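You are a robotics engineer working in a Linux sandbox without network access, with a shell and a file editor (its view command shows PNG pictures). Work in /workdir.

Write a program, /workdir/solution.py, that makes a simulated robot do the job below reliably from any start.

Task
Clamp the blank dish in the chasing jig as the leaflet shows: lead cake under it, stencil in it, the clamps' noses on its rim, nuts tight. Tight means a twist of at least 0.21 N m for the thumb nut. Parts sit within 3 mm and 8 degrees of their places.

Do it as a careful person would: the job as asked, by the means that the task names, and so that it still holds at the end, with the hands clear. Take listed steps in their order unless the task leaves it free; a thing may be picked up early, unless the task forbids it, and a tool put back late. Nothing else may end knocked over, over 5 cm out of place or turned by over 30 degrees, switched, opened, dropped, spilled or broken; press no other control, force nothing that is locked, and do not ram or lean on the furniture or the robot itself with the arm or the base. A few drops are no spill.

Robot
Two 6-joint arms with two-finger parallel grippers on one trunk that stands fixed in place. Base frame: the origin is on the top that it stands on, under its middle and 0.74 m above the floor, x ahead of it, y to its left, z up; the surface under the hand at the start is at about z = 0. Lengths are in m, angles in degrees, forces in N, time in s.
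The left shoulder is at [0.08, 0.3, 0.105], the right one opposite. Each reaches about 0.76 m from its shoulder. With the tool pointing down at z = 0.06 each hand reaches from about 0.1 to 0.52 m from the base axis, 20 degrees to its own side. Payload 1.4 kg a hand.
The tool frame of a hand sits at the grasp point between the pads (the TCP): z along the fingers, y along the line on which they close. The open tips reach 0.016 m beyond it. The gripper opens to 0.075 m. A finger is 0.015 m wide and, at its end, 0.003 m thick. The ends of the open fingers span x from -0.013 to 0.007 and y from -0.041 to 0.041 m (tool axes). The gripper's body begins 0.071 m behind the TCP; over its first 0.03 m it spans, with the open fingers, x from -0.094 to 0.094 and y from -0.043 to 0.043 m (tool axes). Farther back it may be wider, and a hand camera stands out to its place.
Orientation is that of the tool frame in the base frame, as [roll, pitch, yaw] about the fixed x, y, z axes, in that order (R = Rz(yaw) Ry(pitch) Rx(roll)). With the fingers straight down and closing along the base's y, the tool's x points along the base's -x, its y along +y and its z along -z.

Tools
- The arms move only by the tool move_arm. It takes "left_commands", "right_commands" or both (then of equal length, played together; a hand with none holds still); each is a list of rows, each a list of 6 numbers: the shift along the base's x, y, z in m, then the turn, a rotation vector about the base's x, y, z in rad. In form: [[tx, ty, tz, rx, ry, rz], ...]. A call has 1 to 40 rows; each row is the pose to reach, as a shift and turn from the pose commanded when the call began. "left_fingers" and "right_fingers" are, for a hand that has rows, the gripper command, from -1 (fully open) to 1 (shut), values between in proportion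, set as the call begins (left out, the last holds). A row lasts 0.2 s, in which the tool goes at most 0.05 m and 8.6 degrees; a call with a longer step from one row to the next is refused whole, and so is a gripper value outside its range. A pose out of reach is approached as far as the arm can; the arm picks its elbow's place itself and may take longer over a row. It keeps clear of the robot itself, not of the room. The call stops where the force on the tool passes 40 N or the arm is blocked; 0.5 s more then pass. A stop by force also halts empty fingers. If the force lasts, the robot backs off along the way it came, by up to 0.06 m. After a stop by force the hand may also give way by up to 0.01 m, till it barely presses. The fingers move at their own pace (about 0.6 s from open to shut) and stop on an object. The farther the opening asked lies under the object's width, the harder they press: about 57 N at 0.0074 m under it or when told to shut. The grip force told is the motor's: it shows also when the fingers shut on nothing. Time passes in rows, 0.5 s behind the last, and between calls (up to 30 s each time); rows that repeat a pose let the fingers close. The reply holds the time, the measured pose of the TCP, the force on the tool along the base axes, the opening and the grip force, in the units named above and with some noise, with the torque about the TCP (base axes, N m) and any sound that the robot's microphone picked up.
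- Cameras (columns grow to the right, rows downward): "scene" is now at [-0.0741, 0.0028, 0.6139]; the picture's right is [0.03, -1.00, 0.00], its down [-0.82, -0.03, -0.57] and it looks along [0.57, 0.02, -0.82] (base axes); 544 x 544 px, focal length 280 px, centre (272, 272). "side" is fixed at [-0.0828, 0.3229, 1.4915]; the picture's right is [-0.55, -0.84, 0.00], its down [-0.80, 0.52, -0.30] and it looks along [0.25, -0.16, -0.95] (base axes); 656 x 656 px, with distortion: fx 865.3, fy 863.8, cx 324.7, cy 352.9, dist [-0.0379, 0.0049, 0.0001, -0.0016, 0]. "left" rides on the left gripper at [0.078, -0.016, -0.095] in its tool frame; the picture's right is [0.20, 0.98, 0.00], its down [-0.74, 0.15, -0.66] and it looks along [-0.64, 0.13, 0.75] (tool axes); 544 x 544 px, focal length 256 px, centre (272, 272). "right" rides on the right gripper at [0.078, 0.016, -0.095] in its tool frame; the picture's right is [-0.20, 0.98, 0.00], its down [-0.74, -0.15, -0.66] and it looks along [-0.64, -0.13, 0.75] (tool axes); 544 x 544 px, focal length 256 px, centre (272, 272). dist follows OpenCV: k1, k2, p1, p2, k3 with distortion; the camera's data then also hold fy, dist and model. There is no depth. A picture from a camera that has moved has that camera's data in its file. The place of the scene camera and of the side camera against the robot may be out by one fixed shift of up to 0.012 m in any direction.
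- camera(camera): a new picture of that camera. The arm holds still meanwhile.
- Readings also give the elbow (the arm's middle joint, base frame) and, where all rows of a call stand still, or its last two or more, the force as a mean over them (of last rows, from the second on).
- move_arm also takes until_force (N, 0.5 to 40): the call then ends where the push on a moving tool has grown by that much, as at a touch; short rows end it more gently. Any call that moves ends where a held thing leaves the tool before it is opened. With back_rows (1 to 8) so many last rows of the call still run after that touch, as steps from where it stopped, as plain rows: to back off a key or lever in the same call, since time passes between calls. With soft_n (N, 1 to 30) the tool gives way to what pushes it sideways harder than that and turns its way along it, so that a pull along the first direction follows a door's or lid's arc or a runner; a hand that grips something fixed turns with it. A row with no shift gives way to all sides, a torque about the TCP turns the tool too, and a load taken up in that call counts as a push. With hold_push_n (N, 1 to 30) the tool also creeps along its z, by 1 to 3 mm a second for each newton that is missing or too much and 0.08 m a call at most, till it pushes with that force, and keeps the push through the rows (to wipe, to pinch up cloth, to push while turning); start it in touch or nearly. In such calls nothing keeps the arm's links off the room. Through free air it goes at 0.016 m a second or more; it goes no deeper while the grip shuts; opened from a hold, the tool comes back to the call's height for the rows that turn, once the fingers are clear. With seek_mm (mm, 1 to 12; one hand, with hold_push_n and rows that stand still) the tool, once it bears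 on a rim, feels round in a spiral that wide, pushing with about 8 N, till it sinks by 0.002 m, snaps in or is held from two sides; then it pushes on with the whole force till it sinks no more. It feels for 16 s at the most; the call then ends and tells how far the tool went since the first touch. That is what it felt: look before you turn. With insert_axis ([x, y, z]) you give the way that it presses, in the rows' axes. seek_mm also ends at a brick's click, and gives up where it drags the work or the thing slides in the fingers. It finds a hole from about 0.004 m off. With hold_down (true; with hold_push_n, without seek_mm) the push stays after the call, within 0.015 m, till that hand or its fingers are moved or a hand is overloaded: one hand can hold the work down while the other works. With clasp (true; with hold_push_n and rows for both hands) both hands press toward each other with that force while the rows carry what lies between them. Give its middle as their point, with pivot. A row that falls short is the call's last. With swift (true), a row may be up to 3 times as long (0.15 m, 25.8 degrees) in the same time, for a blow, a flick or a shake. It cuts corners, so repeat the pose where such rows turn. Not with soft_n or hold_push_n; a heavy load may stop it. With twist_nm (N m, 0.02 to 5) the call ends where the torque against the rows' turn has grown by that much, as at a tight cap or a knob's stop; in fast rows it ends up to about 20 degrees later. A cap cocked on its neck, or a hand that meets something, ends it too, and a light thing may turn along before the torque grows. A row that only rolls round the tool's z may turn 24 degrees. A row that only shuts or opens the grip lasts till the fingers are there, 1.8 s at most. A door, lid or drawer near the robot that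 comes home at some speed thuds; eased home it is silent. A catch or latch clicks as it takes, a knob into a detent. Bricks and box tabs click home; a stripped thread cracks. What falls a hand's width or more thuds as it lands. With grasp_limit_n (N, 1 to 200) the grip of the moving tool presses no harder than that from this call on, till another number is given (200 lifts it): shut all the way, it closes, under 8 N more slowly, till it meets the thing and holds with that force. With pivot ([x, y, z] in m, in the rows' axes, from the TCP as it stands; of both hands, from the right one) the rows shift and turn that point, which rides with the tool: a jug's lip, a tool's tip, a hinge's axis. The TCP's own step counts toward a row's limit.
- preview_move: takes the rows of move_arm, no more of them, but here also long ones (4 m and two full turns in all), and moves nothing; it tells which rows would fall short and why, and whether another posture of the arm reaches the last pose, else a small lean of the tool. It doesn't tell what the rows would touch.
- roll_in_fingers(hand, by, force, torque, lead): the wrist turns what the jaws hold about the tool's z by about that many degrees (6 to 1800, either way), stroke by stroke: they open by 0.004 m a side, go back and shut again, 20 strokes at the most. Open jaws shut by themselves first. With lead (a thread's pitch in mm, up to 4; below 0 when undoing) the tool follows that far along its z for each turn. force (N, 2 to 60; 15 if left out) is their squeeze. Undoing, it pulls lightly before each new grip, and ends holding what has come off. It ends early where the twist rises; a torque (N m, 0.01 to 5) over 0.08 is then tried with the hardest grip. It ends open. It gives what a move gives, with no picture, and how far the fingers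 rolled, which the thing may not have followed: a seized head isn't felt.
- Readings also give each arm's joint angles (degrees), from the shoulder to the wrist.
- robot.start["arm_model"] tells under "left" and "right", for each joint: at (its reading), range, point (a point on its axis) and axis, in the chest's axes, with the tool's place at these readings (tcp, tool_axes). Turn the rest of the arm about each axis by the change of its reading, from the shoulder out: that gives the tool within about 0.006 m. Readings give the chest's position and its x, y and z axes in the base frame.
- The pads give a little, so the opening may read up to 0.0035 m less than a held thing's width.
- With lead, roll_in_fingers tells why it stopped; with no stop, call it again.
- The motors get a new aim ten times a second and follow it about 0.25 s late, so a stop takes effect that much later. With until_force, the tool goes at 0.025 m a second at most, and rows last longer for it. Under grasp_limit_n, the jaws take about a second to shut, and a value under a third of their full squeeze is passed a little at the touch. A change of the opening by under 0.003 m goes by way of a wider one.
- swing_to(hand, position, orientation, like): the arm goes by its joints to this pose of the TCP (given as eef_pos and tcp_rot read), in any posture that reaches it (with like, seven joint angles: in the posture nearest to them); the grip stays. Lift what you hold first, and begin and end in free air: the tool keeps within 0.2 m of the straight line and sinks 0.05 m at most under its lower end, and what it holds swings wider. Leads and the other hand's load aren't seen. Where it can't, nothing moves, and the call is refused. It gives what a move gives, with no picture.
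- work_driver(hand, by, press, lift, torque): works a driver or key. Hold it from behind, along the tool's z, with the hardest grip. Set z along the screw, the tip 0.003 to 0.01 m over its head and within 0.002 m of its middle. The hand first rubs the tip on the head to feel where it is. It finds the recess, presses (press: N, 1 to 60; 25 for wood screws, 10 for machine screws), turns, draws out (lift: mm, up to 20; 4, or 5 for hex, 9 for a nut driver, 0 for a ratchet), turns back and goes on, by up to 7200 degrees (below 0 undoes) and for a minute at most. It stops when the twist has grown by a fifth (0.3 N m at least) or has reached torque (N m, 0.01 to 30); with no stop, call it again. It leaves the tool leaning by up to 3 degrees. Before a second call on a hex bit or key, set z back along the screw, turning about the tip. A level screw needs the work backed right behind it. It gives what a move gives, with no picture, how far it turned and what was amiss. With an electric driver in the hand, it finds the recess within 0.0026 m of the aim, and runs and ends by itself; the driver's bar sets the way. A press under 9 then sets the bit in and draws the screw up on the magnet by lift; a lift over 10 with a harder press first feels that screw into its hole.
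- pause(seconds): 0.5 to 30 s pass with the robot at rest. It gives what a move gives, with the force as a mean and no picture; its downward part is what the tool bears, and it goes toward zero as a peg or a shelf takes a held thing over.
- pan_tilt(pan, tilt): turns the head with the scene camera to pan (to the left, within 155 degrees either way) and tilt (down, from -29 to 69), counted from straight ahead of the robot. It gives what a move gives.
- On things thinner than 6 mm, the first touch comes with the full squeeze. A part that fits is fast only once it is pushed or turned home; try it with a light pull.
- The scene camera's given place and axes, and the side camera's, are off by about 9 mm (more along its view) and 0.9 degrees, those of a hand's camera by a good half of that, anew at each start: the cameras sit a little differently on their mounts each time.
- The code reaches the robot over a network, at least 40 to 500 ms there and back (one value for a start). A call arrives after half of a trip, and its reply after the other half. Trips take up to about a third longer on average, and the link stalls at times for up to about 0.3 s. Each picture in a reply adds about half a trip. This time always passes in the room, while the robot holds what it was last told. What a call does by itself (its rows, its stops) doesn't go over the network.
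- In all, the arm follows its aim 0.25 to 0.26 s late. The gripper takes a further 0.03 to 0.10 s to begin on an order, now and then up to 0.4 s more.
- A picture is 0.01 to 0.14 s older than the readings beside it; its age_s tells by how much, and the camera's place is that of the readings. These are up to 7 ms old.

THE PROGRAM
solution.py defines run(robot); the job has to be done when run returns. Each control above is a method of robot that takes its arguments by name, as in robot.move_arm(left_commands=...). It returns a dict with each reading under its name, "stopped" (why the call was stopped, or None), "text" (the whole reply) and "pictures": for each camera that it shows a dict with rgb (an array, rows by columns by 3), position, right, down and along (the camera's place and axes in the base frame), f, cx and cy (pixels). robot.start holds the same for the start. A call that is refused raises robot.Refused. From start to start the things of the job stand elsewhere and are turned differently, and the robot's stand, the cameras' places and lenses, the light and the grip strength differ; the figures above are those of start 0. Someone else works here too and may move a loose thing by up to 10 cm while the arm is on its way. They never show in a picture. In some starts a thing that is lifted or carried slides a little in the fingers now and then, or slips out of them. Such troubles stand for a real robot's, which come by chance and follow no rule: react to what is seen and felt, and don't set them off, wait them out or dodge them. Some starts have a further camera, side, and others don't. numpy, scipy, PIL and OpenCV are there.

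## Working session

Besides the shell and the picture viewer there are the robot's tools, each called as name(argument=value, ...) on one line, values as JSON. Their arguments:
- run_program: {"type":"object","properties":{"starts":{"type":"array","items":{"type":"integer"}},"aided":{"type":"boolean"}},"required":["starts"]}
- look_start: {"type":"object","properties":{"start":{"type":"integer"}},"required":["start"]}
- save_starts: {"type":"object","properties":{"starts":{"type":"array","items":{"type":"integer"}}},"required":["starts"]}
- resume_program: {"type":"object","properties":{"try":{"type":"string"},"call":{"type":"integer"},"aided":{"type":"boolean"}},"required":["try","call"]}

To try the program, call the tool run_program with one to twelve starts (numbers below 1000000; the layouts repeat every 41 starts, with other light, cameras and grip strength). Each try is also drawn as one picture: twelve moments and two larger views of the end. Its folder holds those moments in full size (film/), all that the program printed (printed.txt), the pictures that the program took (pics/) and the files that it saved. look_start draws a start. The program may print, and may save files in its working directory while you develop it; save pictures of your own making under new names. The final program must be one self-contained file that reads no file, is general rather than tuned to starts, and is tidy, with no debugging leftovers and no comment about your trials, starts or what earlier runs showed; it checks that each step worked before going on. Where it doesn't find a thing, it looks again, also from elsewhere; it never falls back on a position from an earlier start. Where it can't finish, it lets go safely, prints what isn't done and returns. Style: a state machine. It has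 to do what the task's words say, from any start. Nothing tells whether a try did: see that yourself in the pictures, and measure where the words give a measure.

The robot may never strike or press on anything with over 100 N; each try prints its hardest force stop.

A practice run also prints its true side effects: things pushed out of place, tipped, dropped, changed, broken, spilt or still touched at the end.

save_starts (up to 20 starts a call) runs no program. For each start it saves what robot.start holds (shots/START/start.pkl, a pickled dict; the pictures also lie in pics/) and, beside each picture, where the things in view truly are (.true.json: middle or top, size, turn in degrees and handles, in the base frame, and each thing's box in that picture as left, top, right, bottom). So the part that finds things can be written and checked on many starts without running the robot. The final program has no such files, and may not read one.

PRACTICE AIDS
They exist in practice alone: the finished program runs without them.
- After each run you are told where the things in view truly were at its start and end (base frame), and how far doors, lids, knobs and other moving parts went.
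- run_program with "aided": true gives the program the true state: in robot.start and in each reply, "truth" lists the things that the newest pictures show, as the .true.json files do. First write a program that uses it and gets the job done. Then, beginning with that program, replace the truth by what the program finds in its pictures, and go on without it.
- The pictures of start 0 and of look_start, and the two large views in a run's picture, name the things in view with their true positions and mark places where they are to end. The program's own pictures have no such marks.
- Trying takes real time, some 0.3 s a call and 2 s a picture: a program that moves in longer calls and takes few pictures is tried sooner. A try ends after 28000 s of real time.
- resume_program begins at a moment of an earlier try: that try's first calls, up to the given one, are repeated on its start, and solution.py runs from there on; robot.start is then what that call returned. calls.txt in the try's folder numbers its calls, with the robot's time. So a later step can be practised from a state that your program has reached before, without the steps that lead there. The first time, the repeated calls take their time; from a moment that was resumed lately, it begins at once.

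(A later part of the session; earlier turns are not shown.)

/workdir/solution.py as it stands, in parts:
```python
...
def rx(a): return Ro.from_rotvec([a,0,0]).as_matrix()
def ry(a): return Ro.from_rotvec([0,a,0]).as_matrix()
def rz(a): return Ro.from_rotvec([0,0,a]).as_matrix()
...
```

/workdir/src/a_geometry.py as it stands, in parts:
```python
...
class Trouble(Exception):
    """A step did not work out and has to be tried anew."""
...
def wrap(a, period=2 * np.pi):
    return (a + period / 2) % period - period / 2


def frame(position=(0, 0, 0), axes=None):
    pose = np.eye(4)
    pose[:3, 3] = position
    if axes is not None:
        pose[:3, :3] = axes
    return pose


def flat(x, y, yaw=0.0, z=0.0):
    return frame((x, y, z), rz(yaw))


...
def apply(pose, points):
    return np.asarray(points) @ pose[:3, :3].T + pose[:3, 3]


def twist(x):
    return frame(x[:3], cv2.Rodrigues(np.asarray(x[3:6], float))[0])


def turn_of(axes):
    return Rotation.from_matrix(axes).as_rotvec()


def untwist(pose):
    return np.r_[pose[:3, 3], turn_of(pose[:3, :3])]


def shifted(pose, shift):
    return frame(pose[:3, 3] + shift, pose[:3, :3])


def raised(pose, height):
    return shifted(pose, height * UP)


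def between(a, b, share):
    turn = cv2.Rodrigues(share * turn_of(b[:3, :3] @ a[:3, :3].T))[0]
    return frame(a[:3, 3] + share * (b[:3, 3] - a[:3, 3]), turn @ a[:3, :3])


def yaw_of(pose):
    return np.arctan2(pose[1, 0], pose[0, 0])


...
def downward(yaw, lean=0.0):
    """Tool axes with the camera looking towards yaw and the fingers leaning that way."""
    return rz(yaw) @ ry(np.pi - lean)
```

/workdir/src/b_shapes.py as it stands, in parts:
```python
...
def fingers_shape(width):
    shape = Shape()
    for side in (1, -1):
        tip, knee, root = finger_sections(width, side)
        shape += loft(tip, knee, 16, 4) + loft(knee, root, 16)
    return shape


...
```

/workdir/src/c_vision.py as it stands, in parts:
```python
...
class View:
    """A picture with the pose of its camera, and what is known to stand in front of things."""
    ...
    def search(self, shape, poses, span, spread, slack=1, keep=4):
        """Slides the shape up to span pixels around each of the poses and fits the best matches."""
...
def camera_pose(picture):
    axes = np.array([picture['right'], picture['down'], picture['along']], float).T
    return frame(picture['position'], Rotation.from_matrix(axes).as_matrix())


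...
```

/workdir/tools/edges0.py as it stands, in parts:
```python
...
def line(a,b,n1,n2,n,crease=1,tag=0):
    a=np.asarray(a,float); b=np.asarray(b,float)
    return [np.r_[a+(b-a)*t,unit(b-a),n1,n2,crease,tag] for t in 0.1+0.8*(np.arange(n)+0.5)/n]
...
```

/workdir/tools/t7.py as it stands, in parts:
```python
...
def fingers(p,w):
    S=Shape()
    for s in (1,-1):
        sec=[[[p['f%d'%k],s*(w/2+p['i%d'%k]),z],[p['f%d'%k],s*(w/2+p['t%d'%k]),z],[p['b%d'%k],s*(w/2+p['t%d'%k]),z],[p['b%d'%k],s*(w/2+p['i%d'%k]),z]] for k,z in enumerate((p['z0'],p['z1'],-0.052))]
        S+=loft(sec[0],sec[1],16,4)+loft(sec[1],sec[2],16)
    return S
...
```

```bash
cd /workdir
cat > src/d_arm.py <<'E'
# ---------------------------------------------------------------- arms

SIDES = {'left': 1.0, 'right': -1.0}
UPPER_ARM, FOREARM, WRIST = 0.264, np.hypot(0.06, 0.245), 0.074
BEND = np.arctan2(0.06, 0.245)
TOOL = np.array([0.044, 0.0, 0.1663])
LOWEST = np.array([-148, -88, 2, -88, -88, -118]) * DEG
HIGHEST = np.array([148, 118, 175, 88, 88, 118]) * DEG
MOUNTS = {'left': twist([0.0779, -0.0162, -0.095, -0.5998, -0.48814, 1.30365]),
          'right': twist([0.0779, 0.0162, -0.095, -0.51513, -0.63265, 1.68977])}
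FULL_OPENING = 75 * MM


def base_of(name):
    return np.array([0.06, 0.3 * SIDES[name], 0.105])


def skeleton(name, q):
    """Shoulder, elbow, end of the forearm and wrist."""
    angles = q[1] + np.array([0, q[2] - BEND, q[2] + q[3]])
    lengths = np.array([UPPER_ARM, FOREARM, WRIST])
    out, up = np.cumsum([0.02, *lengths * np.sin(angles)]), np.cumsum([0, *lengths * np.cos(angles)])
    return base_of(name) + np.array([out * np.cos(q[0]), out * np.sin(q[0]), up]).T


def forward(name, q):
    axes = rz(q[0]) @ ry(q[1] + q[2] + q[3]) @ rx(q[4]) @ rz(q[5])
    return frame(skeleton(name, q)[3] + axes @ TOOL, axes)


def inverse(name, pose):
    wrist = pose[:3, 3] - pose[:3, :3] @ TOOL - base_of(name)
    swing = np.arctan2(wrist[1], wrist[0])
    axes = rz(-swing) @ pose[:3, :3]
    pitch = np.arctan2(axes[0, 2], axes[2, 2]) % (2 * np.pi)
    out, up = np.hypot(wrist[0], wrist[1]) - 0.02 - WRIST * np.sin(pitch), wrist[2] - WRIST * np.cos(pitch)
    cosine = (out * out + up * up - UPPER_ARM ** 2 - FOREARM ** 2) / (2 * UPPER_ARM * FOREARM)
    if abs(cosine) > 1:
        return None
    elbow = np.arccos(cosine)
    shoulder = np.arctan2(out, up) - np.arctan2(FOREARM * np.sin(elbow), UPPER_ARM + FOREARM * cosine)
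    return np.array([swing, shoulder, elbow + BEND, pitch - shoulder - elbow - BEND,
                     np.arcsin(np.clip(-axes[1, 2], -1, 1)), np.arctan2(axes[1, 0], axes[1, 1])])


class Link:
    """Passes calls to the robot and keeps the newest readings."""

    def __init__(self, robot):
        self.robot = robot
        self.readings = robot.start
        self.log = [('start', {}, robot.start, None)]  #DEV

    def call(self, control, **arguments):
        try:
            reply = getattr(self.robot, control)(**arguments)
        except self.robot.Refused as refusal:
            raise Trouble(f'{control} was refused: {refusal}') from None
        if 'left_eef_pos' in reply:
            self.readings = reply
        self.log.append((control, arguments, {k: v for k, v in reply.items() if k != 'pictures'}, {k: {a: b for a, b in v.items() if a != 'rgb'} for k, v in reply.get('pictures', {}).items()}))  #DEV
        return reply

    def picture(self, camera):
        return self.call('camera', camera=camera)['pictures'][camera]


class Arm:
    """One arm with its hand camera.

    Joints are counted as the motors read them. Poses are true ones: the readings with the
    joints' offsets and the base's shift, both measured with the camera. Commands lead the
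    wanted joints by the lag that friction causes, which is learnt on the way.
    """

    def __init__(self, link, name):
        self.link, self.name = link, name
        self.errors = np.zeros(9)
        self.mount = MOUNTS[name]
        self.lag = np.array([[-0.45, -1.5, -0.9, -0.8, -0.7, -0.7], [0.45, 1.0, 0.9, 0.8, 0.7, 0.7]]) * DEG
        self.home = self.aim = self.joints
        self.aim_known = True
        self.picture_shift = link.readings['pictures'][name]['position'] - (self.reading @ self.mount)[:3, 3] if name in link.readings.get('pictures', {}) else np.zeros(3)

    @property
    def reading(self):
        readings = self.link.readings
        axes = Rotation.from_euler('xyz', readings[self.name + '_tcp_rot'], degrees=True).as_matrix()
        return frame(readings[self.name + '_eef_pos'], axes)

    @property
    def joints(self):
        return inverse(self.name, self.reading)

    @property
    def width(self):
        return max(self.link.readings[self.name + '_gripper_width'], 0.0)

    @property
    def pose(self):
        return self.pose_at(self.joints)

    def pose_at(self, q, errors=None):
        errors = self.errors if errors is None else errors
        return shifted(forward(self.name, q + errors[:6]), errors[6:])

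    def solve(self, pose, margin=2 * DEG):
        q = inverse(self.name, shifted(pose, -self.errors[6:]))
        if q is not None:
            q = q - self.errors[:6]
            if np.all(q > LOWEST + margin) and np.all(q < HIGHEST - margin):
                return q
        return None

    def need(self, pose):
        q = self.solve(pose, 0.5 * DEG)
        if q is None:
            raise Trouble(f'the {self.name} arm does not reach {np.round(pose[:3, 3], 3)}')
        return q

    def send(self, aims, opening=None, stride=35 * MM, turn=8 * DEG, rest=2, **options):
        """Takes the command through the given joints; tells whether the arm went all the way."""
        path = [self.aim]
        for aim in aims:
            start, aim = path[-1], np.clip(aim, LOWEST, HIGHEST)
            for count in itertools.count(1):
                steps = [start + (aim - start) * k / count for k in range(count + 1)]
                poses = [forward(self.name, q) for q in steps]
                moves = np.array([untwist(inv(a) @ b) for a, b in zip(poses, poses[1:])])
                if np.linalg.norm(moves[:, :3], axis=1).max() <= stride \
                        and np.linalg.norm(moves[:, 3:], axis=1).max() <= turn:
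                    break
            path += steps[1:]
        path = path[1:] + [path[-1]] * rest
        if opening is not None:
            options[self.name + '_fingers'] = float(np.clip(1 - 2 * opening / FULL_OPENING, -1, 1))
        for first in range(0, len(path), 40):
            chunk, origin = path[first:first + 40], forward(self.name, self.aim)
            rows = [[*map(float, pose[:3, 3] - origin[:3, 3]), *map(float, turn_of(pose[:3, :3] @ origin[:3, :3].T))]
                    for pose in (forward(self.name, q) for q in chunk)]
            reply = self.link.call('move_arm', **{self.name + '_commands': rows}, **options)
            self.aim = chunk[-1]
            if reply['stopped'] or 'out of reach' in reply['text']:
                self.forget_aim()
                return False
        return True

    def forget_aim(self):
        self.aim, self.aim_known = self.joints + self.lag.mean(0), False

    def recover_aim(self):
        """In free air, sets the command to a known pose again after a stop has changed it."""
        if not self.aim_known:
            aim = np.clip(self.joints + self.lag.mean(0), LOWEST + DEG, HIGHEST - DEG)
            pose = forward(self.name, aim)
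            self.link.call('swing_to', hand=self.name, position=pose[:3, 3].tolist(),
                           orientation=Rotation.from_matrix(pose[:3, :3]).as_euler('xyz', degrees=True).tolist(),
                           like=list(self.link.readings[self.name + '_joint angles']))
            self.aim, self.aim_known = aim, True

    def follow(self, goals, free=True, least=0.15 * DEG, **options):
        """Takes the joints through the goals, each led by its lag for the way it turns."""
        here = start = self.joints
        lead, aims = self.aim - here, []
        for goal in goals:
            way = goal - here
            moving = np.abs(way) > least
            new_lead = np.where(moving, np.where(way > 0, self.lag[1], self.lag[0]), lead)
            if np.abs(new_lead - lead).max() > 0.5 * DEG:
                aims.append(here + new_lead)
            start, here, lead = here, np.where(moving, goal, here), new_lead
            aims.append(here + lead)
        done = self.send(aims, **options)
        if done and free:
            reached = self.joints
            slid = moving & ((reached - start) * np.sign(way) > 0.25 * DEG)
            for joint in np.nonzero(slid)[0]:
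                lag = self.lag[int(way[joint] > 0)]
                lag[joint] += 0.7 * (np.clip(self.aim[joint] - reached[joint], -4 * DEG, 4 * DEG) - lag[joint])
        return done

    def glide(self, pose, stride=15 * MM, **options):
        """Goes to the pose in a straight line."""
        start = self.pose
        count = int(np.linalg.norm(pose[:3, 3] - start[:3, 3]) / (20 * MM)) + 1
        goals = [self.need(between(start, pose, k / count)) for k in range(1, count + 1)]
        return self.follow(goals, stride=stride, **options)

    def settle(self, pose, point=(0, 0, 0), within=0.6 * MM, rounds=8):
        """Brings a point that rides with the tool exactly over its place, at last by the wrist alone."""
        goal, place = self.need(pose), apply(pose, point)
        for attempt in range(rounds):
            here = self.joints
            miss = place - apply(self.pose, point)
            turn = turn_of(pose[:3, :3] @ self.pose[:3, :3].T)
            rough = abs(miss[2]) > 1.5 * MM or np.abs(goal - here)[:3].max() > 0.45 * DEG
            print('      settle', attempt, np.round(miss * 1e3, 1), np.round(turn / DEG, 1), np.round((goal - here) / DEG, 2)) if VERBOSE else None  #DEV
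            if not rough and np.linalg.norm(miss[:2]) < within and np.linalg.norm(turn) < 1.3 * DEG:
                return True
            step = goal - here if rough else self.wrist_step(point, miss, turn)
            self.nudge(step)
        return np.linalg.norm((place - apply(self.pose, point))[:2]) < 2 * within

    def wrist_step(self, point, miss, turn):
        here, pose = self.joints, self.pose
        rates = []
        for step in 1e-5 * np.eye(6)[3:]:
            moved = self.pose_at(here + step)
            rates.append(np.r_[(apply(moved, point) - apply(pose, point))[:2],
                               0.03 * turn_of(moved[:3, :3] @ pose[:3, :3].T)] / 1e-5)
        return np.r_[0, 0, 0, np.linalg.lstsq(np.array(rates).T, np.r_[miss[:2], 0.03 * turn], rcond=None)[0]]

    def nudge(self, step):
        """Turns the joints by small angles; one that has stuck is led a little farther next time."""
        before = self.joints
        step = np.where(np.abs(step) > np.array([0.15, 0.15, 0.15, 0.09, 0.12, 0.4]) * DEG, step, 0)
        self.follow([before + step], least=1e-6, stride=4 * MM, rest=1)
        for joint in np.nonzero((step != 0) & (np.abs(self.joints - before) < 0.06 * DEG))[0]:
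            self.lag[int(step[joint] > 0), joint] += np.sign(step[joint]) * 0.15 * DEG

    def set_fingers(self, opening, **options):
        return self.send([], opening, rest=4, **options)

    def look(self):
        """A picture of the hand camera, with the gripper masked out."""
        picture = self.link.picture(self.name)
        q = inverse(self.name, shifted(camera_pose(picture), -self.picture_shift) @ inv(MOUNTS[self.name]))
        view = View(picture, self.pose_at(q) @ self.mount)
        view.joints, view.tool = q, self.pose_at(q)
        view.blocked[385:] = True
        view.screens = fingers_shape(self.width).moved(view.tool).solids
        view.index = len(self.link.log) - 1  #DEV
        VIEWS.append(dict(index=view.index, name=self.name, joints=q, pose=view.pose, mount=self.mount, width=self.width, errors=self.errors.copy(), t=self.link.readings['t']))  #DEV
        return view

    def measure_mount(self, picture):
        """Finds how the camera sits on the hand from how it sees the fingers."""
        view = View(picture, np.eye(4))
        view.blocked[385:] = True
        shape, nominal = fingers_shape(self.width), inv(MOUNTS[self.name])
        spread = (5 * MM,) * 3 + (0.25 * DEG,) * 3
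        fits = [view.fit(shape, nominal @ frame((x, y, 0)), spread, (10, 6, 4, 3, 2, 2), nominal)
                for x in (-4 * MM, 0, 4 * MM) for y in (-4 * MM, 0, 4 * MM)]
        best = max(fits, key=lambda f: f.quality)
        self.mount = inv(best.pose)
        return best.quality


E
cat > src/e_calib.py <<'E'
# ---------------------------------------------------------------- calibration

class Calibration:
    """Solves for the jig's pose and the arms' errors from views of the jig."""

    ERROR_SPREAD = np.r_[np.array([2, 0.8, 0.8, 3.5, 3.5, 2]) * DEG, 20 * MM, 20 * MM, 6 * MM]

    def __init__(self, arms, jig):
        self.arms, self.sightings = arms, []
        self.guess = np.array([jig[0, 3], jig[1, 3], yaw_of(jig)])
        self.place = self.guess.copy()

    @property
    def jig(self):
        return flat(*self.place)

    def add(self, arm, view, fit):
        floor = np.diag(np.array([0.4 * MM] * 3 + [0.15 * DEG] * 3) ** 2)
        covariance = np.linalg.inv(fit.weight + 1e-3 * np.eye(6)) + floor
        self.sightings.append((arm, view.joints, inv(view.pose) @ fit.pose,
                               np.linalg.cholesky(np.linalg.inv(covariance)).T))
        start = np.concatenate([self.place] + [a.errors for a in self.arms])
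        solution = least_squares(self.misfit, start, loss='soft_l1', f_scale=2.0, x_scale='jac', max_nfev=12).x
        self.place = solution[:3]
        for a, errors in zip(self.arms, solution[3:].reshape(-1, 9)):
            a.errors = errors

    def misfit(self, x):
        jig, errors = flat(*x[:3]), dict(zip(self.arms, x[3:].reshape(-1, 9)))
        terms = [(x[:3] - self.guess) / [15 * MM, 15 * MM, 3 * DEG]]
        for arm in self.arms:
            slip = (arm.pose_at(arm.home, errors[arm]) - forward(arm.name, arm.home))[:3, 3]
            terms += [errors[arm] / self.ERROR_SPREAD, slip / (5 * MM)]
        for arm, q, seen, weight in self.sightings:
            terms.append(weight @ untwist(inv(arm.pose_at(q, errors[arm]) @ arm.mount @ seen) @ jig))
        return np.concatenate(terms)


E
cat > exp/head.py <<'E'
import pickle
VERBOSE = True
VIEWS = []
np.set_printoptions(precision=2, suppress=True, linewidth=200)
def save(link, **extra):
    pickle.dump(dict(log=link.log, views=VIEWS, **extra), open('log.pkl', 'wb'))
def show(T): return '%s %s' % (np.round(T[:3, 3] * 1e3, 1), np.round(Rotation.from_matrix(T[:3, :3]).as_euler('xyz', degrees=True), 1))
def status(arm, tag):
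    r = arm.link.readings; h = arm.name
    print(tag, 'n', len(arm.link.log) - 1, 't', r['t'], show(arm.pose), 'F', r[h + '_contact_force'], 'T', r[h + '_torque'], 'w', r[h + '_gripper_width'], r[h + '_finger_force'], r['stopped'] or '', [l for l in r['text'].split('\n') if not l.startswith(('t:', 'left', 'right', 'chest', 'head'))] or '')
def truth(link, name):
    return [t for t in link.log[-1][2].get('truth', []) if name in t['name']]
E
cat > exp/x1.py <<'E'
def look_at(arm, name, pose, span=40):
    view = arm.look()
    sp = (20 * MM, 20 * MM, 3 * MM, 0.7 * DEG, 0.7 * DEG, 20 * DEG if name == 'clamp' else 0.01 * DEG)
    t = truth(arm.link, name)
    if t:
        t = min(t, key=lambda t: np.linalg.norm(np.array(t['centre'][:2]) - pose[:2, 3])); print('   truth', t['centre'], t['yaw'], t['tilt'])
        pose = flat(*t['centre'][:2], (t['yaw'] + 180) * DEG, t['foot_top_z'][0])
    fit = view.search(SHAPES[name], [pose], span, sp)
    print('  ', name, view.index, show(fit.pose), round(fit.quality, 2), fit.count)
    return fit
def in_hand(arm, name, hold):
    view = arm.look()
    fit = view.search(SHAPES[name], [view.tool @ hold], 12, (3 * MM,) * 3 + (3 * DEG, 3 * DEG, 5 * DEG if name == 'clamp' else 0.01 * DEG))
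    new = inv(view.tool) @ fit.pose
    print('   in hand', view.index, show(inv(hold) @ new), round(fit.quality, 2), fit.count)
    return new
def az(arm, p): 
    d = np.asarray(p)[:2] - base_of(arm.name)[:2]; return np.arctan2(d[1], d[0])
def run(robot):
    link = Link(robot); arms = [Arm(link, n) for n in SIDES]; left, right = arms
    cal = Calibration(arms, flat(0.333, 0.024, 0))
    try:
        for arm in arms:
            print('mount', arm.measure_mount(robot.start['pictures'][arm.name]), show(inv(MOUNTS[arm.name]) @ arm.mount))
        for arm in (right, left):
            J = cal.jig[:3, 3]; a0 = az(arm, J); u = rz(a0)[:, 0]; v = rz(a0)[:, 1]
            arm.follow([arm.need(frame([0.3, 0.25 * SIDES[arm.name], 0.16], downward(a0 / 2, 15 * DEG)))])
            for k, (a, b, z, y, t) in enumerate([(0.02, 0, 0.19, 0, 22), (0, 0, 0.15, 70, 0), (0, 0, 0.15, -70, 0), (-0.1, 0, 0.14, 0, 25), (0.07, 0, 0.16, 0, 30)]):
                q = arm.solve(frame(J + a * u + b * v + [0, 0, z], downward(a0 + y * DEG, t * DEG)))
                if q is None: print('no', k); continue
                arm.follow([q]); view = arm.look()
                fit = view.search(JIG, [cal.jig], 50 if k == 0 else 20, (15 * MM,) * 3 + (4 * DEG,) * 3, 3 if k == 0 else 2)
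                print(arm.name, k, view.index, show(fit.pose), round(fit.quality, 2), fit.count)
                if fit.quality > 0.35: cal.add(arm, view, fit)
                print('     ', cal.place * [1e3, 1e3, 1 / DEG], arm.errors[:6] / DEG, arm.errors[6:] * 1e3)
            arm.follow([arm.need(frame([0.3, 0.25 * SIDES[arm.name], 0.16], downward(a0 / 2, 15 * DEG)))])
        print([show(a.pose_at(q) @ a.mount @ s) for a, q, s, w in cal.sightings])
        arm = left; J = cal.jig
        for name, xy, grip, seat in (('cake', (0.123, 0.148), 0.0025, PLATE_TOP), ('dish', (0.301, 0.239), 0.012, PLATE_TOP + 0.014), ('stencil', (0.441, 0.428), 0.018, PLATE_TOP + 0.017)):
            part = flat(*xy); a0 = az(arm, xy)
            arm.follow([arm.need(frame([*xy, 0.13], downward(a0, 8 * DEG)))], opening=0.075)
            part = look_at(arm, name, part, 25).pose
            R = downward(a0 + (0 if name != 'dish' else 0), 0)
            p = part[:3, 3] + [0, 0, grip + TIP]
            if name == 'dish': p = p + 0.0665 * rz(a0)[:, 1] * -1
            G = frame(p, R)
            arm.follow([arm.need(raised(G, 0.04))], opening=0.075 if name == 'cake' else 0.036)
            arm.settle(raised(G, 0.04), within=1.2 * MM); status(arm, 'hover')
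            arm.glide(G); status(arm, 'down'); print('   want', show(G))
            arm.set_fingers(0); status(arm, 'shut')
            hold = inv(arm.pose) @ part
            arm.glide(raised(arm.pose, 0.10 if name != 'stencil' else 0.07), free=False); status(arm, 'lift')
            hold = in_hand(arm, name, hold)
            a1 = az(arm, J[:3, 3]); yaw = a1 - a0 if name != 'dish' else wrap(-90 * DEG - a0)
            goal = frame(J[:3, 3] + [0, 0, seat], rz(yaw + yaw_of(part)))
            P = goal @ inv(hold); print('   place', show(P), arm.solve(P) / DEG)
            high = raised(P, 0.10 - seat)
            arm.follow([arm.need(high)], stride=20 * MM); status(arm, 'over')
            hold = in_hand(arm, name, hold); P = goal @ inv(hold)
            arm.settle(raised(P, 0.10 - seat), hold[:3, 3], within=1.5 * MM)
            arm.glide(raised(P, 0.012)); status(arm, 'low')
            arm.settle(raised(P, 0.012), hold[:3, 3], within=0.8 * MM)
            hold2 = in_hand(arm, name, hold)
            for z in (0.004, -0.002, -0.006, -0.010):
                arm.send([arm.need(raised(P, z)) + np.where(arm.need(raised(P, -0.01)) > arm.need(raised(P, 0.012)), arm.lag[1], arm.lag[0]) * [0, 1, 1, 1, 0, 0]], stride=3 * MM); status(arm, 'z%.3f' % z); print('      part', show(arm.pose @ hold))
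            arm.glide(arm.pose); arm.send([arm.joints + arm.lag.mean(0)])
            arm.set_fingers(arm.width + 0.014); status(arm, 'open')
            arm.glide(raised(arm.pose, 0.06)); arm.set_fingers(0.075)
            arm.follow([arm.need(frame(J[:3, 3] + [0, 0, 0.15], downward(a1, 12 * DEG)))])
            look_at(arm, name, goal, 15)
        arm.follow([arm.need(frame([0.3, 0.3, 0.16], downward(0, 15 * DEG)))])
    finally:
        save(link, errors=[a.errors for a in arms], mounts=[a.mount for a in arms], place=cal.place, lags=[a.lag for a in arms], aims=[a.aim for a in arms], shifts=[a.picture_shift for a in arms])
E
cat > mk.sh <<'E'
#!/bin/bash
cd /workdir; cat src/[a-e]_*.py exp/head.py "$@" > solution.py; python3 -m py_compile solution.py
E
chmod +x mk.sh; ./mk.sh exp/x1.py
```

```text
(no output)
```

run_program(starts=[0], aided=true)

```text
start 0: the program ran to its end; ended at 260 s after 133 calls; force stops 0; side effects: none; picture: runs/008_start0/film.png
truly, at the start (base frame, m): lead cake middle [0.123, 0.148, 0.007], turned -20.0 degrees; blank dish middle [0.301, 0.239, 0.016], turned -6.0 degrees; scale stencil middle [0.441, 0.428, 0.018], turned 103.0 degrees; strap clamp middle [0.436, -0.465, 0.006], turned 40.0 degrees; strap clamp middle [0.478, -0.076, 0.006], turned -109.0 degrees; strap clamp middle [0.383, -0.237, 0.006], turned 84.0 degrees; thumb nut middle [0.226, -0.182, 0.008], turned -37.0 degrees; thumb nut middle [0.153, -0.165, 0.008], turned -178.0 degrees; thumb nut middle [0.367, -0.3, 0.008], turned 92.0 degrees; jig leaflet middle [0.642, -0.009, 0.133], turned -89.0 degrees
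truly, at the end (base frame, m): lead cake middle [0.336, 0.03, 0.023], turned 4.0 degrees; blank dish middle [0.337, 0.029, 0.041], turned -85.0 degrees; scale stencil middle [0.339, 0.028, 0.052], turned 40.0 degrees; strap clamp middle [0.436, -0.465, 0.006], turned 40.0 degrees; strap clamp middle [0.478, -0.076, 0.006], turned -109.0 degrees; strap clamp middle [0.383, -0.237, 0.006], turned 84.0 degrees; thumb nut middle [0.226, -0.182, 0.008], turned -37.0 degrees; thumb nut middle [0.153, -0.165, 0.008], turned -178.0 degrees; thumb nut middle [0.367, -0.3, 0.008], turned 92.0 degrees; jig leaflet middle [0.642, -0.009, 0.133], turned -89.0 degrees
0. ] 0.61 131
      settle 0 [-4.1  7.5  0.6] [ 0.7  1.2 -0. ] [ 0.47 -0.59  1.08  0.87  0.33  0.47]
      settle 1 [-0.1  1.3  5.7] [-0.4 -0.1  0.3] [ 0.26 -0.51 -0.57  0.7   0.24 -0.04]
      settle 2 [-0.3  1.2  5.5] [-0.4 -0.1  0.6] [ 0.26 -0.44 -0.62  0.74  0.21 -0.34]
      settle 3 [-0.6  1.1  5.3] [-0.3 -0.   0.7] [ 0.22 -0.36 -0.69  0.83  0.2  -0.48]
      settle 4 [-1.5  3.5  2.9] [0.3 0.2 0.3] [ 0.2  -0.46  0.12  0.65 -0.06 -0.1 ]
      settle 5 [-2.4  2.8  2.6] [0.3 0.3 0. ] [ 0.01 -0.38  0.09  0.71 -0.05  0.01]
      settle 6 [-2.4  3.1  2.3] [0.4 0.2 0. ] [-0.01 -0.44  0.25  0.61 -0.15 -0.01]
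      settle 7 [-4.   1.3  2.7] [-0.1  0.7 -0.1] [-0.01 -0.38  0.08  0.72  0.56  0.09]
low n 113 t 222.4 [345.6  21.3  73.9] [-178.5    0.9  135.7] F [7.7, -9.0, 1.0] T [0.13, 0.04, 0.08] w 0.0206 56.7  
      settle 0 [-2.1  2.3  2.1] [ 0.3  0.1 -0.1] [-0.07 -0.54  0.41  0.36 -0.15  0.03]
      settle 1 [ 2.6 -3.7  2. ] [-0.9 -0.8  0.2] [-0.07 -0.35 -0.13 -0.72  0.01 -0.27]
      settle 2 [-0.7 -0.7  2.8] [-0.3 -0.1  0.2] [-0.06 -0.39 -0.07  0.16  0.12 -0.26]
      settle 3 [ 2.1 -3.5  2.1] [-0.9 -0.7  0.2] [-0.05 -0.35 -0.14 -0.61  0.11 -0.25]
      settle 4 [-0.4 -1.8  2.1] [-0.5 -0.2  0.2] [-0.09 -0.38  0.03 -0.16  0.21 -0.29]
      settle 5 [-0.1 -0.6  2.4] [-0.1 -0.3  0.2] [-0.13 -0.3  -0.13  0.12 -0.19 -0.32]
      settle 6 [ 0.4 -1.8  1.3] [-0.3 -0.3  0.2] [-0.11 -0.11 -0.19 -0.1   0.01 -0.31]
      settle 7 [-0.1 -0.5  1.2] [ 0.1 -0.2  0.2] [-0.12 -0.07 -0.17  0.14 -0.19 -0.32]
   in hand 121 [ 0.2 -0.6  1. ] [ 0.2 -0.2 -0. ] 0.6 132
z0.004 n 122 t 238.7 [344.7  22.2  68.2] [-178.5    1.   135.4] F [-3.3, 2.1, 2.0] T [0.02, -0.14, -0.03] w 0.0206 56.5  
      part [338.6  27.3  35. ] [   0.3   -0.1 -140.1]
z-0.002 n 123 t 240.6 [344.8  22.   68. ] [-178.5    1.   135.4] F [4.1, -5.5, 8.5] T [0.2, -0.06, 0.0] w 0.0206 56.9  
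      part [338.8  27.1  34.8] [   0.3   -0.1 -140.1]
z-0.006 n 124 t 242.3 [344.8  22.1  67.7] [-178.6    1.   135.4] F [5.1, -5.1, 11.0] T [0.26, -0.09, -0.02] w 0.0206 57.1  
      part [338.8  27.2  34.5] [   0.3   -0.  -140.1]
z-0.010 n 125 t 244.0 [344.6  22.2  67.3] [-178.6    1.2  135.4] F [5.8, -6.3, 12.4] T [0.41, -0.04, -0.11] w 0.0206 56.9  
      part [338.7  27.2  34.1] [   0.5   -0.  -140.1]
open n 128 t 248.7 [344.6  23.   69.4] [-178.7    1.2  135.5] F [1.6, -1.8, -0.1] T [0.03, 0.01, 0.02] w 0.0343 0.0  
   truth [0.339, 0.028, 0.052] 40.0 0
   stencil 132 [339.5  26.1  37.5] [   0.2    0.6 -140. ] 0.73 143
```

```bash
cd /workdir; head -c 9000 runs/008_start0/printed.txt | grep -v '^\[' | cut -c1-190
```

```text
mount 0.9872351288795471 [-3.4  3.  -9.1] [0.  0.1 0.1]
mount 0.9512439370155334 [ 0.3 -2.2 -4.8] [ 0.2 -0.  -0. ]
right 0 3 [335.4  12.9  -1.3] [-1.8  2.2 -0.1] 0.75 361
      [337.54  18.82   0.07] [ 0.1  -0.56 -0.51 -0.87  0.   -0.11] [-4.37 -2.55 -4.88]
no 1
no 2
right 3 5 [339.5  20.9  -2.9] [-0.3  0.9  0. ] 0.74 555
      [337.73  28.97   0.28] [ 0.37  0.28  0.17 -3.25  0.44 -0.25] [-12.81  -1.35   2.12]
right 4 7 [337.6  29.4   0.2] [ 0.1 -0.1  0.2] 0.67 267
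      [337.6   29.27   0.33] [ 0.34  0.38  0.13 -3.28  0.38 -0.33] [-13.08  -1.33   2.53]
left 0 11 [331.6  -3.3   7.8] [-6.4 -0.7  0.2] 0.76 381
      [337.57  29.2    0.35] [ 0.18  0.59  0.57  0.58 -0.91  0.22] [ 7.65 21.95 -1.06]
no 1
no 2
left 3 13 [333.7  30.6   7. ] [-3.8  0.3  0.5] 0.56 572
      [335.81  30.07   0.64] [-1.27 -0.44  1.55  3.79 -4.16 -0.29] [19.2  -3.12 -0.55]
left 4 15 [335.1  28.6   0.1] [-0.6 -0.2  0.7] 0.7 178
      [337.41  28.74   0.43] [-1.09 -0.22  1.18  4.13 -4.06  0.13] [20.37 -5.23 -0.9 ]
   truth [0.123, 0.148, 0.007] -20.0 0
   cake 18 [126.1 145.   -2.8] [ -0.3  -0.3 160. ] 0.89 107
      settle 0 [ 2.  -3.9  1.3] [-1.2 -0.6  0.2] [ 0.1  -0.49 -0.2  -0.66 -0.18 -0.12]
      settle 1 [-2.7  1.6 -2.7] [ 0.2  0.3 -0.1] [-0.41 -0.07  0.73 -0.36  0.23 -0.34]
      settle 2 [-0.8  1.5 -0.2] [0.5 0.1 0.2] [-0.08  0.15  0.03  0.34 -0.05 -0.31]
      settle 3 [ 0.1 -0.3  0.4] [ 0.1 -0.2  0.2] [-0.09  0.08 -0.15  0.11 -0.19 -0.32]
hover n 22 t 45.8 [125.9 145.3  53.6] [-179.8    0.   112.3] F [0.3, -3.4, 1.5] T [-0.09, -0.11, 0.08] w 0.0748 0.1  
down n 23 t 48.2 [125.2 147.7  16.7] [180.   -1.2 112.4] F [-0.3, 0.2, 8.9] T [0.25, -0.38, -0.11] w 0.0749 0.0  
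   want [126.1 145.   14.1] [180.    0.  112.5]
shut n 24 t 50.1 [125.6 147.4  16.7] [179.7  -1.1 112.4] F [1.6, -0.7, 9.1] T [0.2, 0.07, -0.06] w 0.0544 57.2  
lift n 25 t 54.0 [127.8 144.9 112.1] [179.7  -1.  112.4] F [0.5, -0.5, -7.9] T [-0.2, 0.01, -0.08] w 0.0544 56.6  
   in hand 26 [ 1.7 -3.5  1. ] [-0.2 -1.   0. ] 0.88 90
   place [337.4  27.5  32.4] [179.    0.2 135.5] [-45.24  34.07  80.29  60.4    3.09  -1.98]
over n 27 t 59.1 [340.2  29.5 113.7] [179.3   0.2 135.3] F [-8.3, 8.9, -9.3] T [-0.16, -0.07, -0.02] w 0.0544 56.8  
   in hand 28 [ 0.5 -0.3  0.8] [ 0.3 -0.3 -0. ] 0.69 91
      settle 0 [-2.3 -2.2  4. ] [ 0.5 -0.5  0.2] [-0.75  0.18 -1.19  1.04 -0.75 -0.98]
      settle 1 [-2.  -0.7  0.2] [ 0.5 -0.1  0.2] [-0.43  0.05 -0.07  0.27 -0.42 -0.66]
      settle 2 [-0.6  0.5  0.3] [ 0.5 -0.6 -0.2] [-0.37 -0.36  0.48 -0.23 -0.79 -0.21]
      settle 3 [-4.   3.8  9.4] [ 0.3  0.5 -0.1] [ 0.02 -0.53 -1.22  2.32  0.17  0.08]
      settle 4 [-1.1  1.6  2.3] [ 0.1  0.  -0.1] [ 0.01 -0.37  0.08  0.37 -0.05  0.07]
      settle 5 [-0.7  1.8 -0.2] [ 0.2 -0.1 -0.1] [ 0.02 -0.42  0.72 -0.23 -0.15  0.08]
      settle 6 [-1.8  1.8  3.6] [-0.1  0.2 -0.2] [ 0.04 -0.5  -0.03  0.6   0.16  0.2 ]
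      settle 7 [1.3 0.3 5.5] [-0.3 -0.7 -0.1] [ 0.02 -0.5  -0.61  0.39 -0.28  0.08]
low n 37 t 77.3 [336.8  26.4  40.1] [178.5  -0.4 135.7] F [3.0, -2.1, 1.7] T [-0.09, 0.12, -0.08] w 0.0544 56.9  
      settle 0 [1.2 0.5 3.5] [-0.5 -0.4 -0.2] [ 0.17 -0.7   0.21 -0.12  0.04  0.33]
      settle 1 [-0.7 -0.3  2.5] [-0.3 -0.2 -0.4] [-0.12 -0.5   0.16  0.02  0.05  0.24]
      settle 2 [-0.4 -0.5  2.7] [-0.3 -0.2 -0.4] [-0.11 -0.42 -0.01  0.11  0.05  0.25]
      settle 3 [ 0.5 -1.6  2.5] [-0.5 -0.4 -0.5] [-0.14 -0.42 -0.02 -0.18  0.04  0.32]
      settle 4 [-0.4 -0.9  2.7] [-0.3 -0.2 -0.5] [-0.16 -0.36 -0.1   0.14  0.05  0.3 ]
      settle 5 [ 1.6 -0.7  2.5] [-0.5 -0.4 -0.3] [ 0.09 -0.39 -0.06 -0.16  0.04  0.35]
      settle 6 [0.9 0.5 2.6] [-0.3 -0.2 -0.2] [ 0.15 -0.38 -0.06  0.12  0.05  0.31]
      settle 7 [ 1.7 -0.3  2.1] [-0.4 -0.3 -0.2] [ 0.13 -0.31 -0.08 -0.12  0.04  0.3 ]
   in hand 46 [0.2 0.  0.3] [-0.3 -0.1  0. ] 0.83 91
z0.004 n 47 t 93.7 [337.1  27.2  39.4] [178.7  -0.  135.9] F [5.4, -4.2, 5.9] T [-0.02, 0.16, -0.01] w 0.0544 56.7  
      part [336.7  28.9  21.7] [  -0.1   -0.2 -176.5]
z-0.002 n 48 t 95.5 [337.   27.4  38.9] [178.7   0.4 135.9] F [6.7, -6.7, 8.5] T [0.04, 0.29, -0.01] w 0.0544 56.7  
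      part [336.6  28.9  21.3] [   0.2    0.  -176.5]
z-0.006 n 49 t 97.2 [337.   27.5  38.5] [178.8   0.7 135.9] F [6.5, -5.9, 10.2] T [0.05, 0.29, 0.01] w 0.0544 56.5  
      part [336.6  28.9  20.8] [   0.5    0.2 -176.5]
z-0.010 n 50 t 98.8 [336.8  27.5  38. ] [178.8   0.7 135.8] F [3.9, -3.8, 9.7] T [0.0, 0.31, 0.07] w 0.0544 57.1  
      part [336.4  29.   20.3] [   0.5    0.1 -176.6]
open n 53 t 103.4 [339.7  30.1  41.5] [178.3   1.  135.7] F [4.0, -5.4, 1.1] T [0.05, -0.06, -0.05] w 0.0686 0.1  
   truth [0.335, 0.03, 0.023] 3.0 0
   cake 57 [338.3  28.   13.3] [  -0.    -0.3 -177. ] 0.81 108
   truth [0.301, 0.239, 0.016] -6.0 0
   dish 59 [300.5 241.8   0.7] [  0.3  -0.5 174. ] 0.52 180
      settle 0 [-0.8  0.8 -0.8] [0.  0.3 0. ] [0.13 0.09 0.14 0.05 0.1  0.12]
hover n 60 t 116.2 [284.9 176.6  67.9] [180.    0.3 165.8] F [0.4, 0.7, 3.4] T [0.01, 0.16, -0.06] w 0.0354 0.1  
down n 61 t 118.0 [282.9 177.4  29.1] [180.    0.2 165.9] F [0.3, 0.8, 2.9] T [-0.05, 0.15, -0.03] w 0.0354 0.0  
   want [284.2 177.4  27.1] [180.    0.  165.8]
shut n 62 t 119.9 [280.6 180.   29.2] [178.5  -0.2 166.5] F [-2.0, -1.1, 5.7] T [0.81, -0.34, -0.02] w 0.0054 57.2  
lift n 63 t 123.6 [282.2 178.3 126.6] [179.2  -0.6 166.6] F [0.7, -1.3, -7.1] T [-0.18, -0.1, 0.05] w 0.0035 57.4  
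   in hand 64 [4.1 2.1 4.3] [ 2.7 -0.4 -0. ] 0.36 145
   place [274.   29.3  48.7] [175.4   0.3  90.7] [-58.53  20.23  97.16  54.97   0.26  29.67]
over n 65 t 127.7 [270.   26.6 117.5] [176.6   0.9  91.1] F [-4.9, 7.6, -5.7] T [-0.03, 0.28, 0.04] w 0.0035 56.8  
   in hand 66 [-0.1  1.  -0. ] [0.9 0.1 0. ] 0.27 146
      settle 0 [5.5 2.8 4.6] [ 0.8 -2.1 -0.4] [-0.16 -0.44  0.29 -0.24 -2.18  0.33]
      settle 1 [ 3.3 -2.5  5.4] [-0.6 -1.2 -0.1] [-0.14 -0.36 -0.47 -0.34 -0.75 -0.02]
      settle 2 [ 0.5 -2.8  3.7] [-1.  -0.4  0. ] [-0.11 -0.47 -0.23 -0.33  0.09 -0.11]
      settle 3 [-0.2 -1.6  3. ] [-0.7 -0.2 -0. ] [-0.09 -0.42 -0.16 -0.1   0.12 -0.07]
      settle 4 [-0.3 -1.5  2.7] [-0.7 -0.1 -0. ] [-0.05 -0.4  -0.14 -0.09  0.21 -0.04]
      settle 5 [1.7 1.9 3.2] [ 0.3 -0.8  0.1] [-0.06 -0.35  0.03  0.13 -0.86 -0.09]
      settle 6 [ 0.6 -1.3  1.8] [-0.5 -0.5  0.2] [-0.11 -0.25 -0.02 -0.34 -0.18 -0.28]
      settle 7 [-0.6 -0.7  1.3] [-0.5 -0.2  0.2] [-0.09 -0.36  0.15 -0.25  0.08 -0.26]
low n 74 t 143.4 [272.7  33.4  62.2] [174.9  -1.1  90.9] F [0.8, -0.7, 5.1] T [0.07, 0.16, -0.13] w 0.0035 55.9  
      settle 0 [ 2.1 -4.6 -2.1] [-1.2 -0.4 -0.3] [ 0.06 -0.18  0.63 -1.76  0.29  0.34]
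      settle 1 [ 1.7 -5.  -2.4] [-0.6 -0.2 -0.5] [-0.08  0.4  -0.03 -1.07  0.18  0.43]
      settle 2 [ 2.2 -4.6 -1.2] [-0.6 -0.2 -0.3] [ 0.01  0.39 -0.28 -0.79  0.17  0.32]
      settle 3 [ 2.2 -4.4 -1.3] [-0.6 -0.1 -0.3] [ 0.08  0.4  -0.33 -0.71  0.26  0.39]
      settle 4 [ 2.2 -4.4 -1.2] [-0.6 -0.1 -0.3] [ 0.08  0.4  -0.35 -0.69  0.26  0.39]
      settle 5 [ 2.3 -4.4 -1. ] [-0.5 -0.2 -0.3] [ 0.02  0.44 -0.39 -0.65  0.12  0.34]
      settle 6 [ 2.  -4.5 -0.8] [-0.5 -0.2 -0.3] [-0.03  0.41 -0.4  -0.61  0.11  0.29]
      settle 7 [ 2.  -4.6 -0.7] [-0.5 -0.2 -0.3] [-0.04  0.43 -0.44 -0.58  0.11  0.28]
   in hand 83 [-0.4 -0.5 -1.4] [ 0.  -0.2 -0. ] 0.28 150
z0.004 n 84 t 160.1 [272.7  33.4  58.6] [174.3  -0.4  91.3] F [-0.8, -2.1, 9.6] T [0.18, -0.33, 0.02] w 0.0035 57.5  
      part [335.5  33.5  39.1] [-0.3 -0.5 98.8]
z-0.002 n 85 t 162.0 [271.8  32.9  56.3] [174.   -0.4  91.3] F [-2.1, -2.7, 12.0] T [0.09, -0.6, 0.04] w 0.0039 56.9  
      part [334.8  33.1  37.1] [-0.7 -0.5 98.8]
z-0.006 n 86 t 163.6 [271.7  32.7  54.9] [173.7  -0.3  91.4] F [-2.5, -2.7, 13.1] T [0.13, -0.65, 0.07] w 0.0039 57.4  
      part [334.7  32.9  36. ] [-0.9 -0.3 99. ]
z-0.010 n 87 t 165.3 [271.2  32.5  54.3] [173.7  -0.2  91.5] F [-2.8, -0.8, 13.8] T [0.06, -0.7, 0.06] w 0.0041 57.1  
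      part [334.2  32.8  35.4] [-0.9 -0.2 99.1]
open n 90 t 170.1 [274.5  27.6  56.7] [172.4   0.9  92. ] F [0.4, -1.2, -0.1] T [0.05, 0.1, 0.08] w 0.0177 0.0  
   truth [0.337, 0.029, 0.041] -85.0 0
   dish 94 [338.6  27.9  24.3] [ 0.   0.3 95. ] 0.61 180
   truth [0.441, 0.428, 0.018] 103.0 0
   stencil 96 [441.6 428.1  -1. ] [  0.5   0.4 -77. ] 0.85 141
      settle 0 [-9.1 -8.2  5.7] [-2.3  1.9 -0.2] [-0.05 -0.19 -0.61  3.35  1.48  0.08]
      settle 1 [0.8 0.2 0.8] [ 0.1 -0.1 -0.3] [-0.06  0.02 -0.24  0.05 -0.04  0.26]
hover n 98 t 188.4 [440.8 427.9  70.5] [-180.    -0.2 -161.1] F [-1.0, 0.7, -3.7] T [0.11, -0.09, -0.05] w 0.036 0.1  
down n 99 t 191.1 [447.4 430.4  32.9] [-179.9    1.6 -161.3] F [-0.3, 1.6, 2.3] T [0.02, 0.11, 0.06] w 0.036 0.0  
   want [441.6 428.1  31.3] [-180.     0.  -161.4]
shut n 100 t 193.0 [447.4 430.1  32.4] [-179.9    1.6
```

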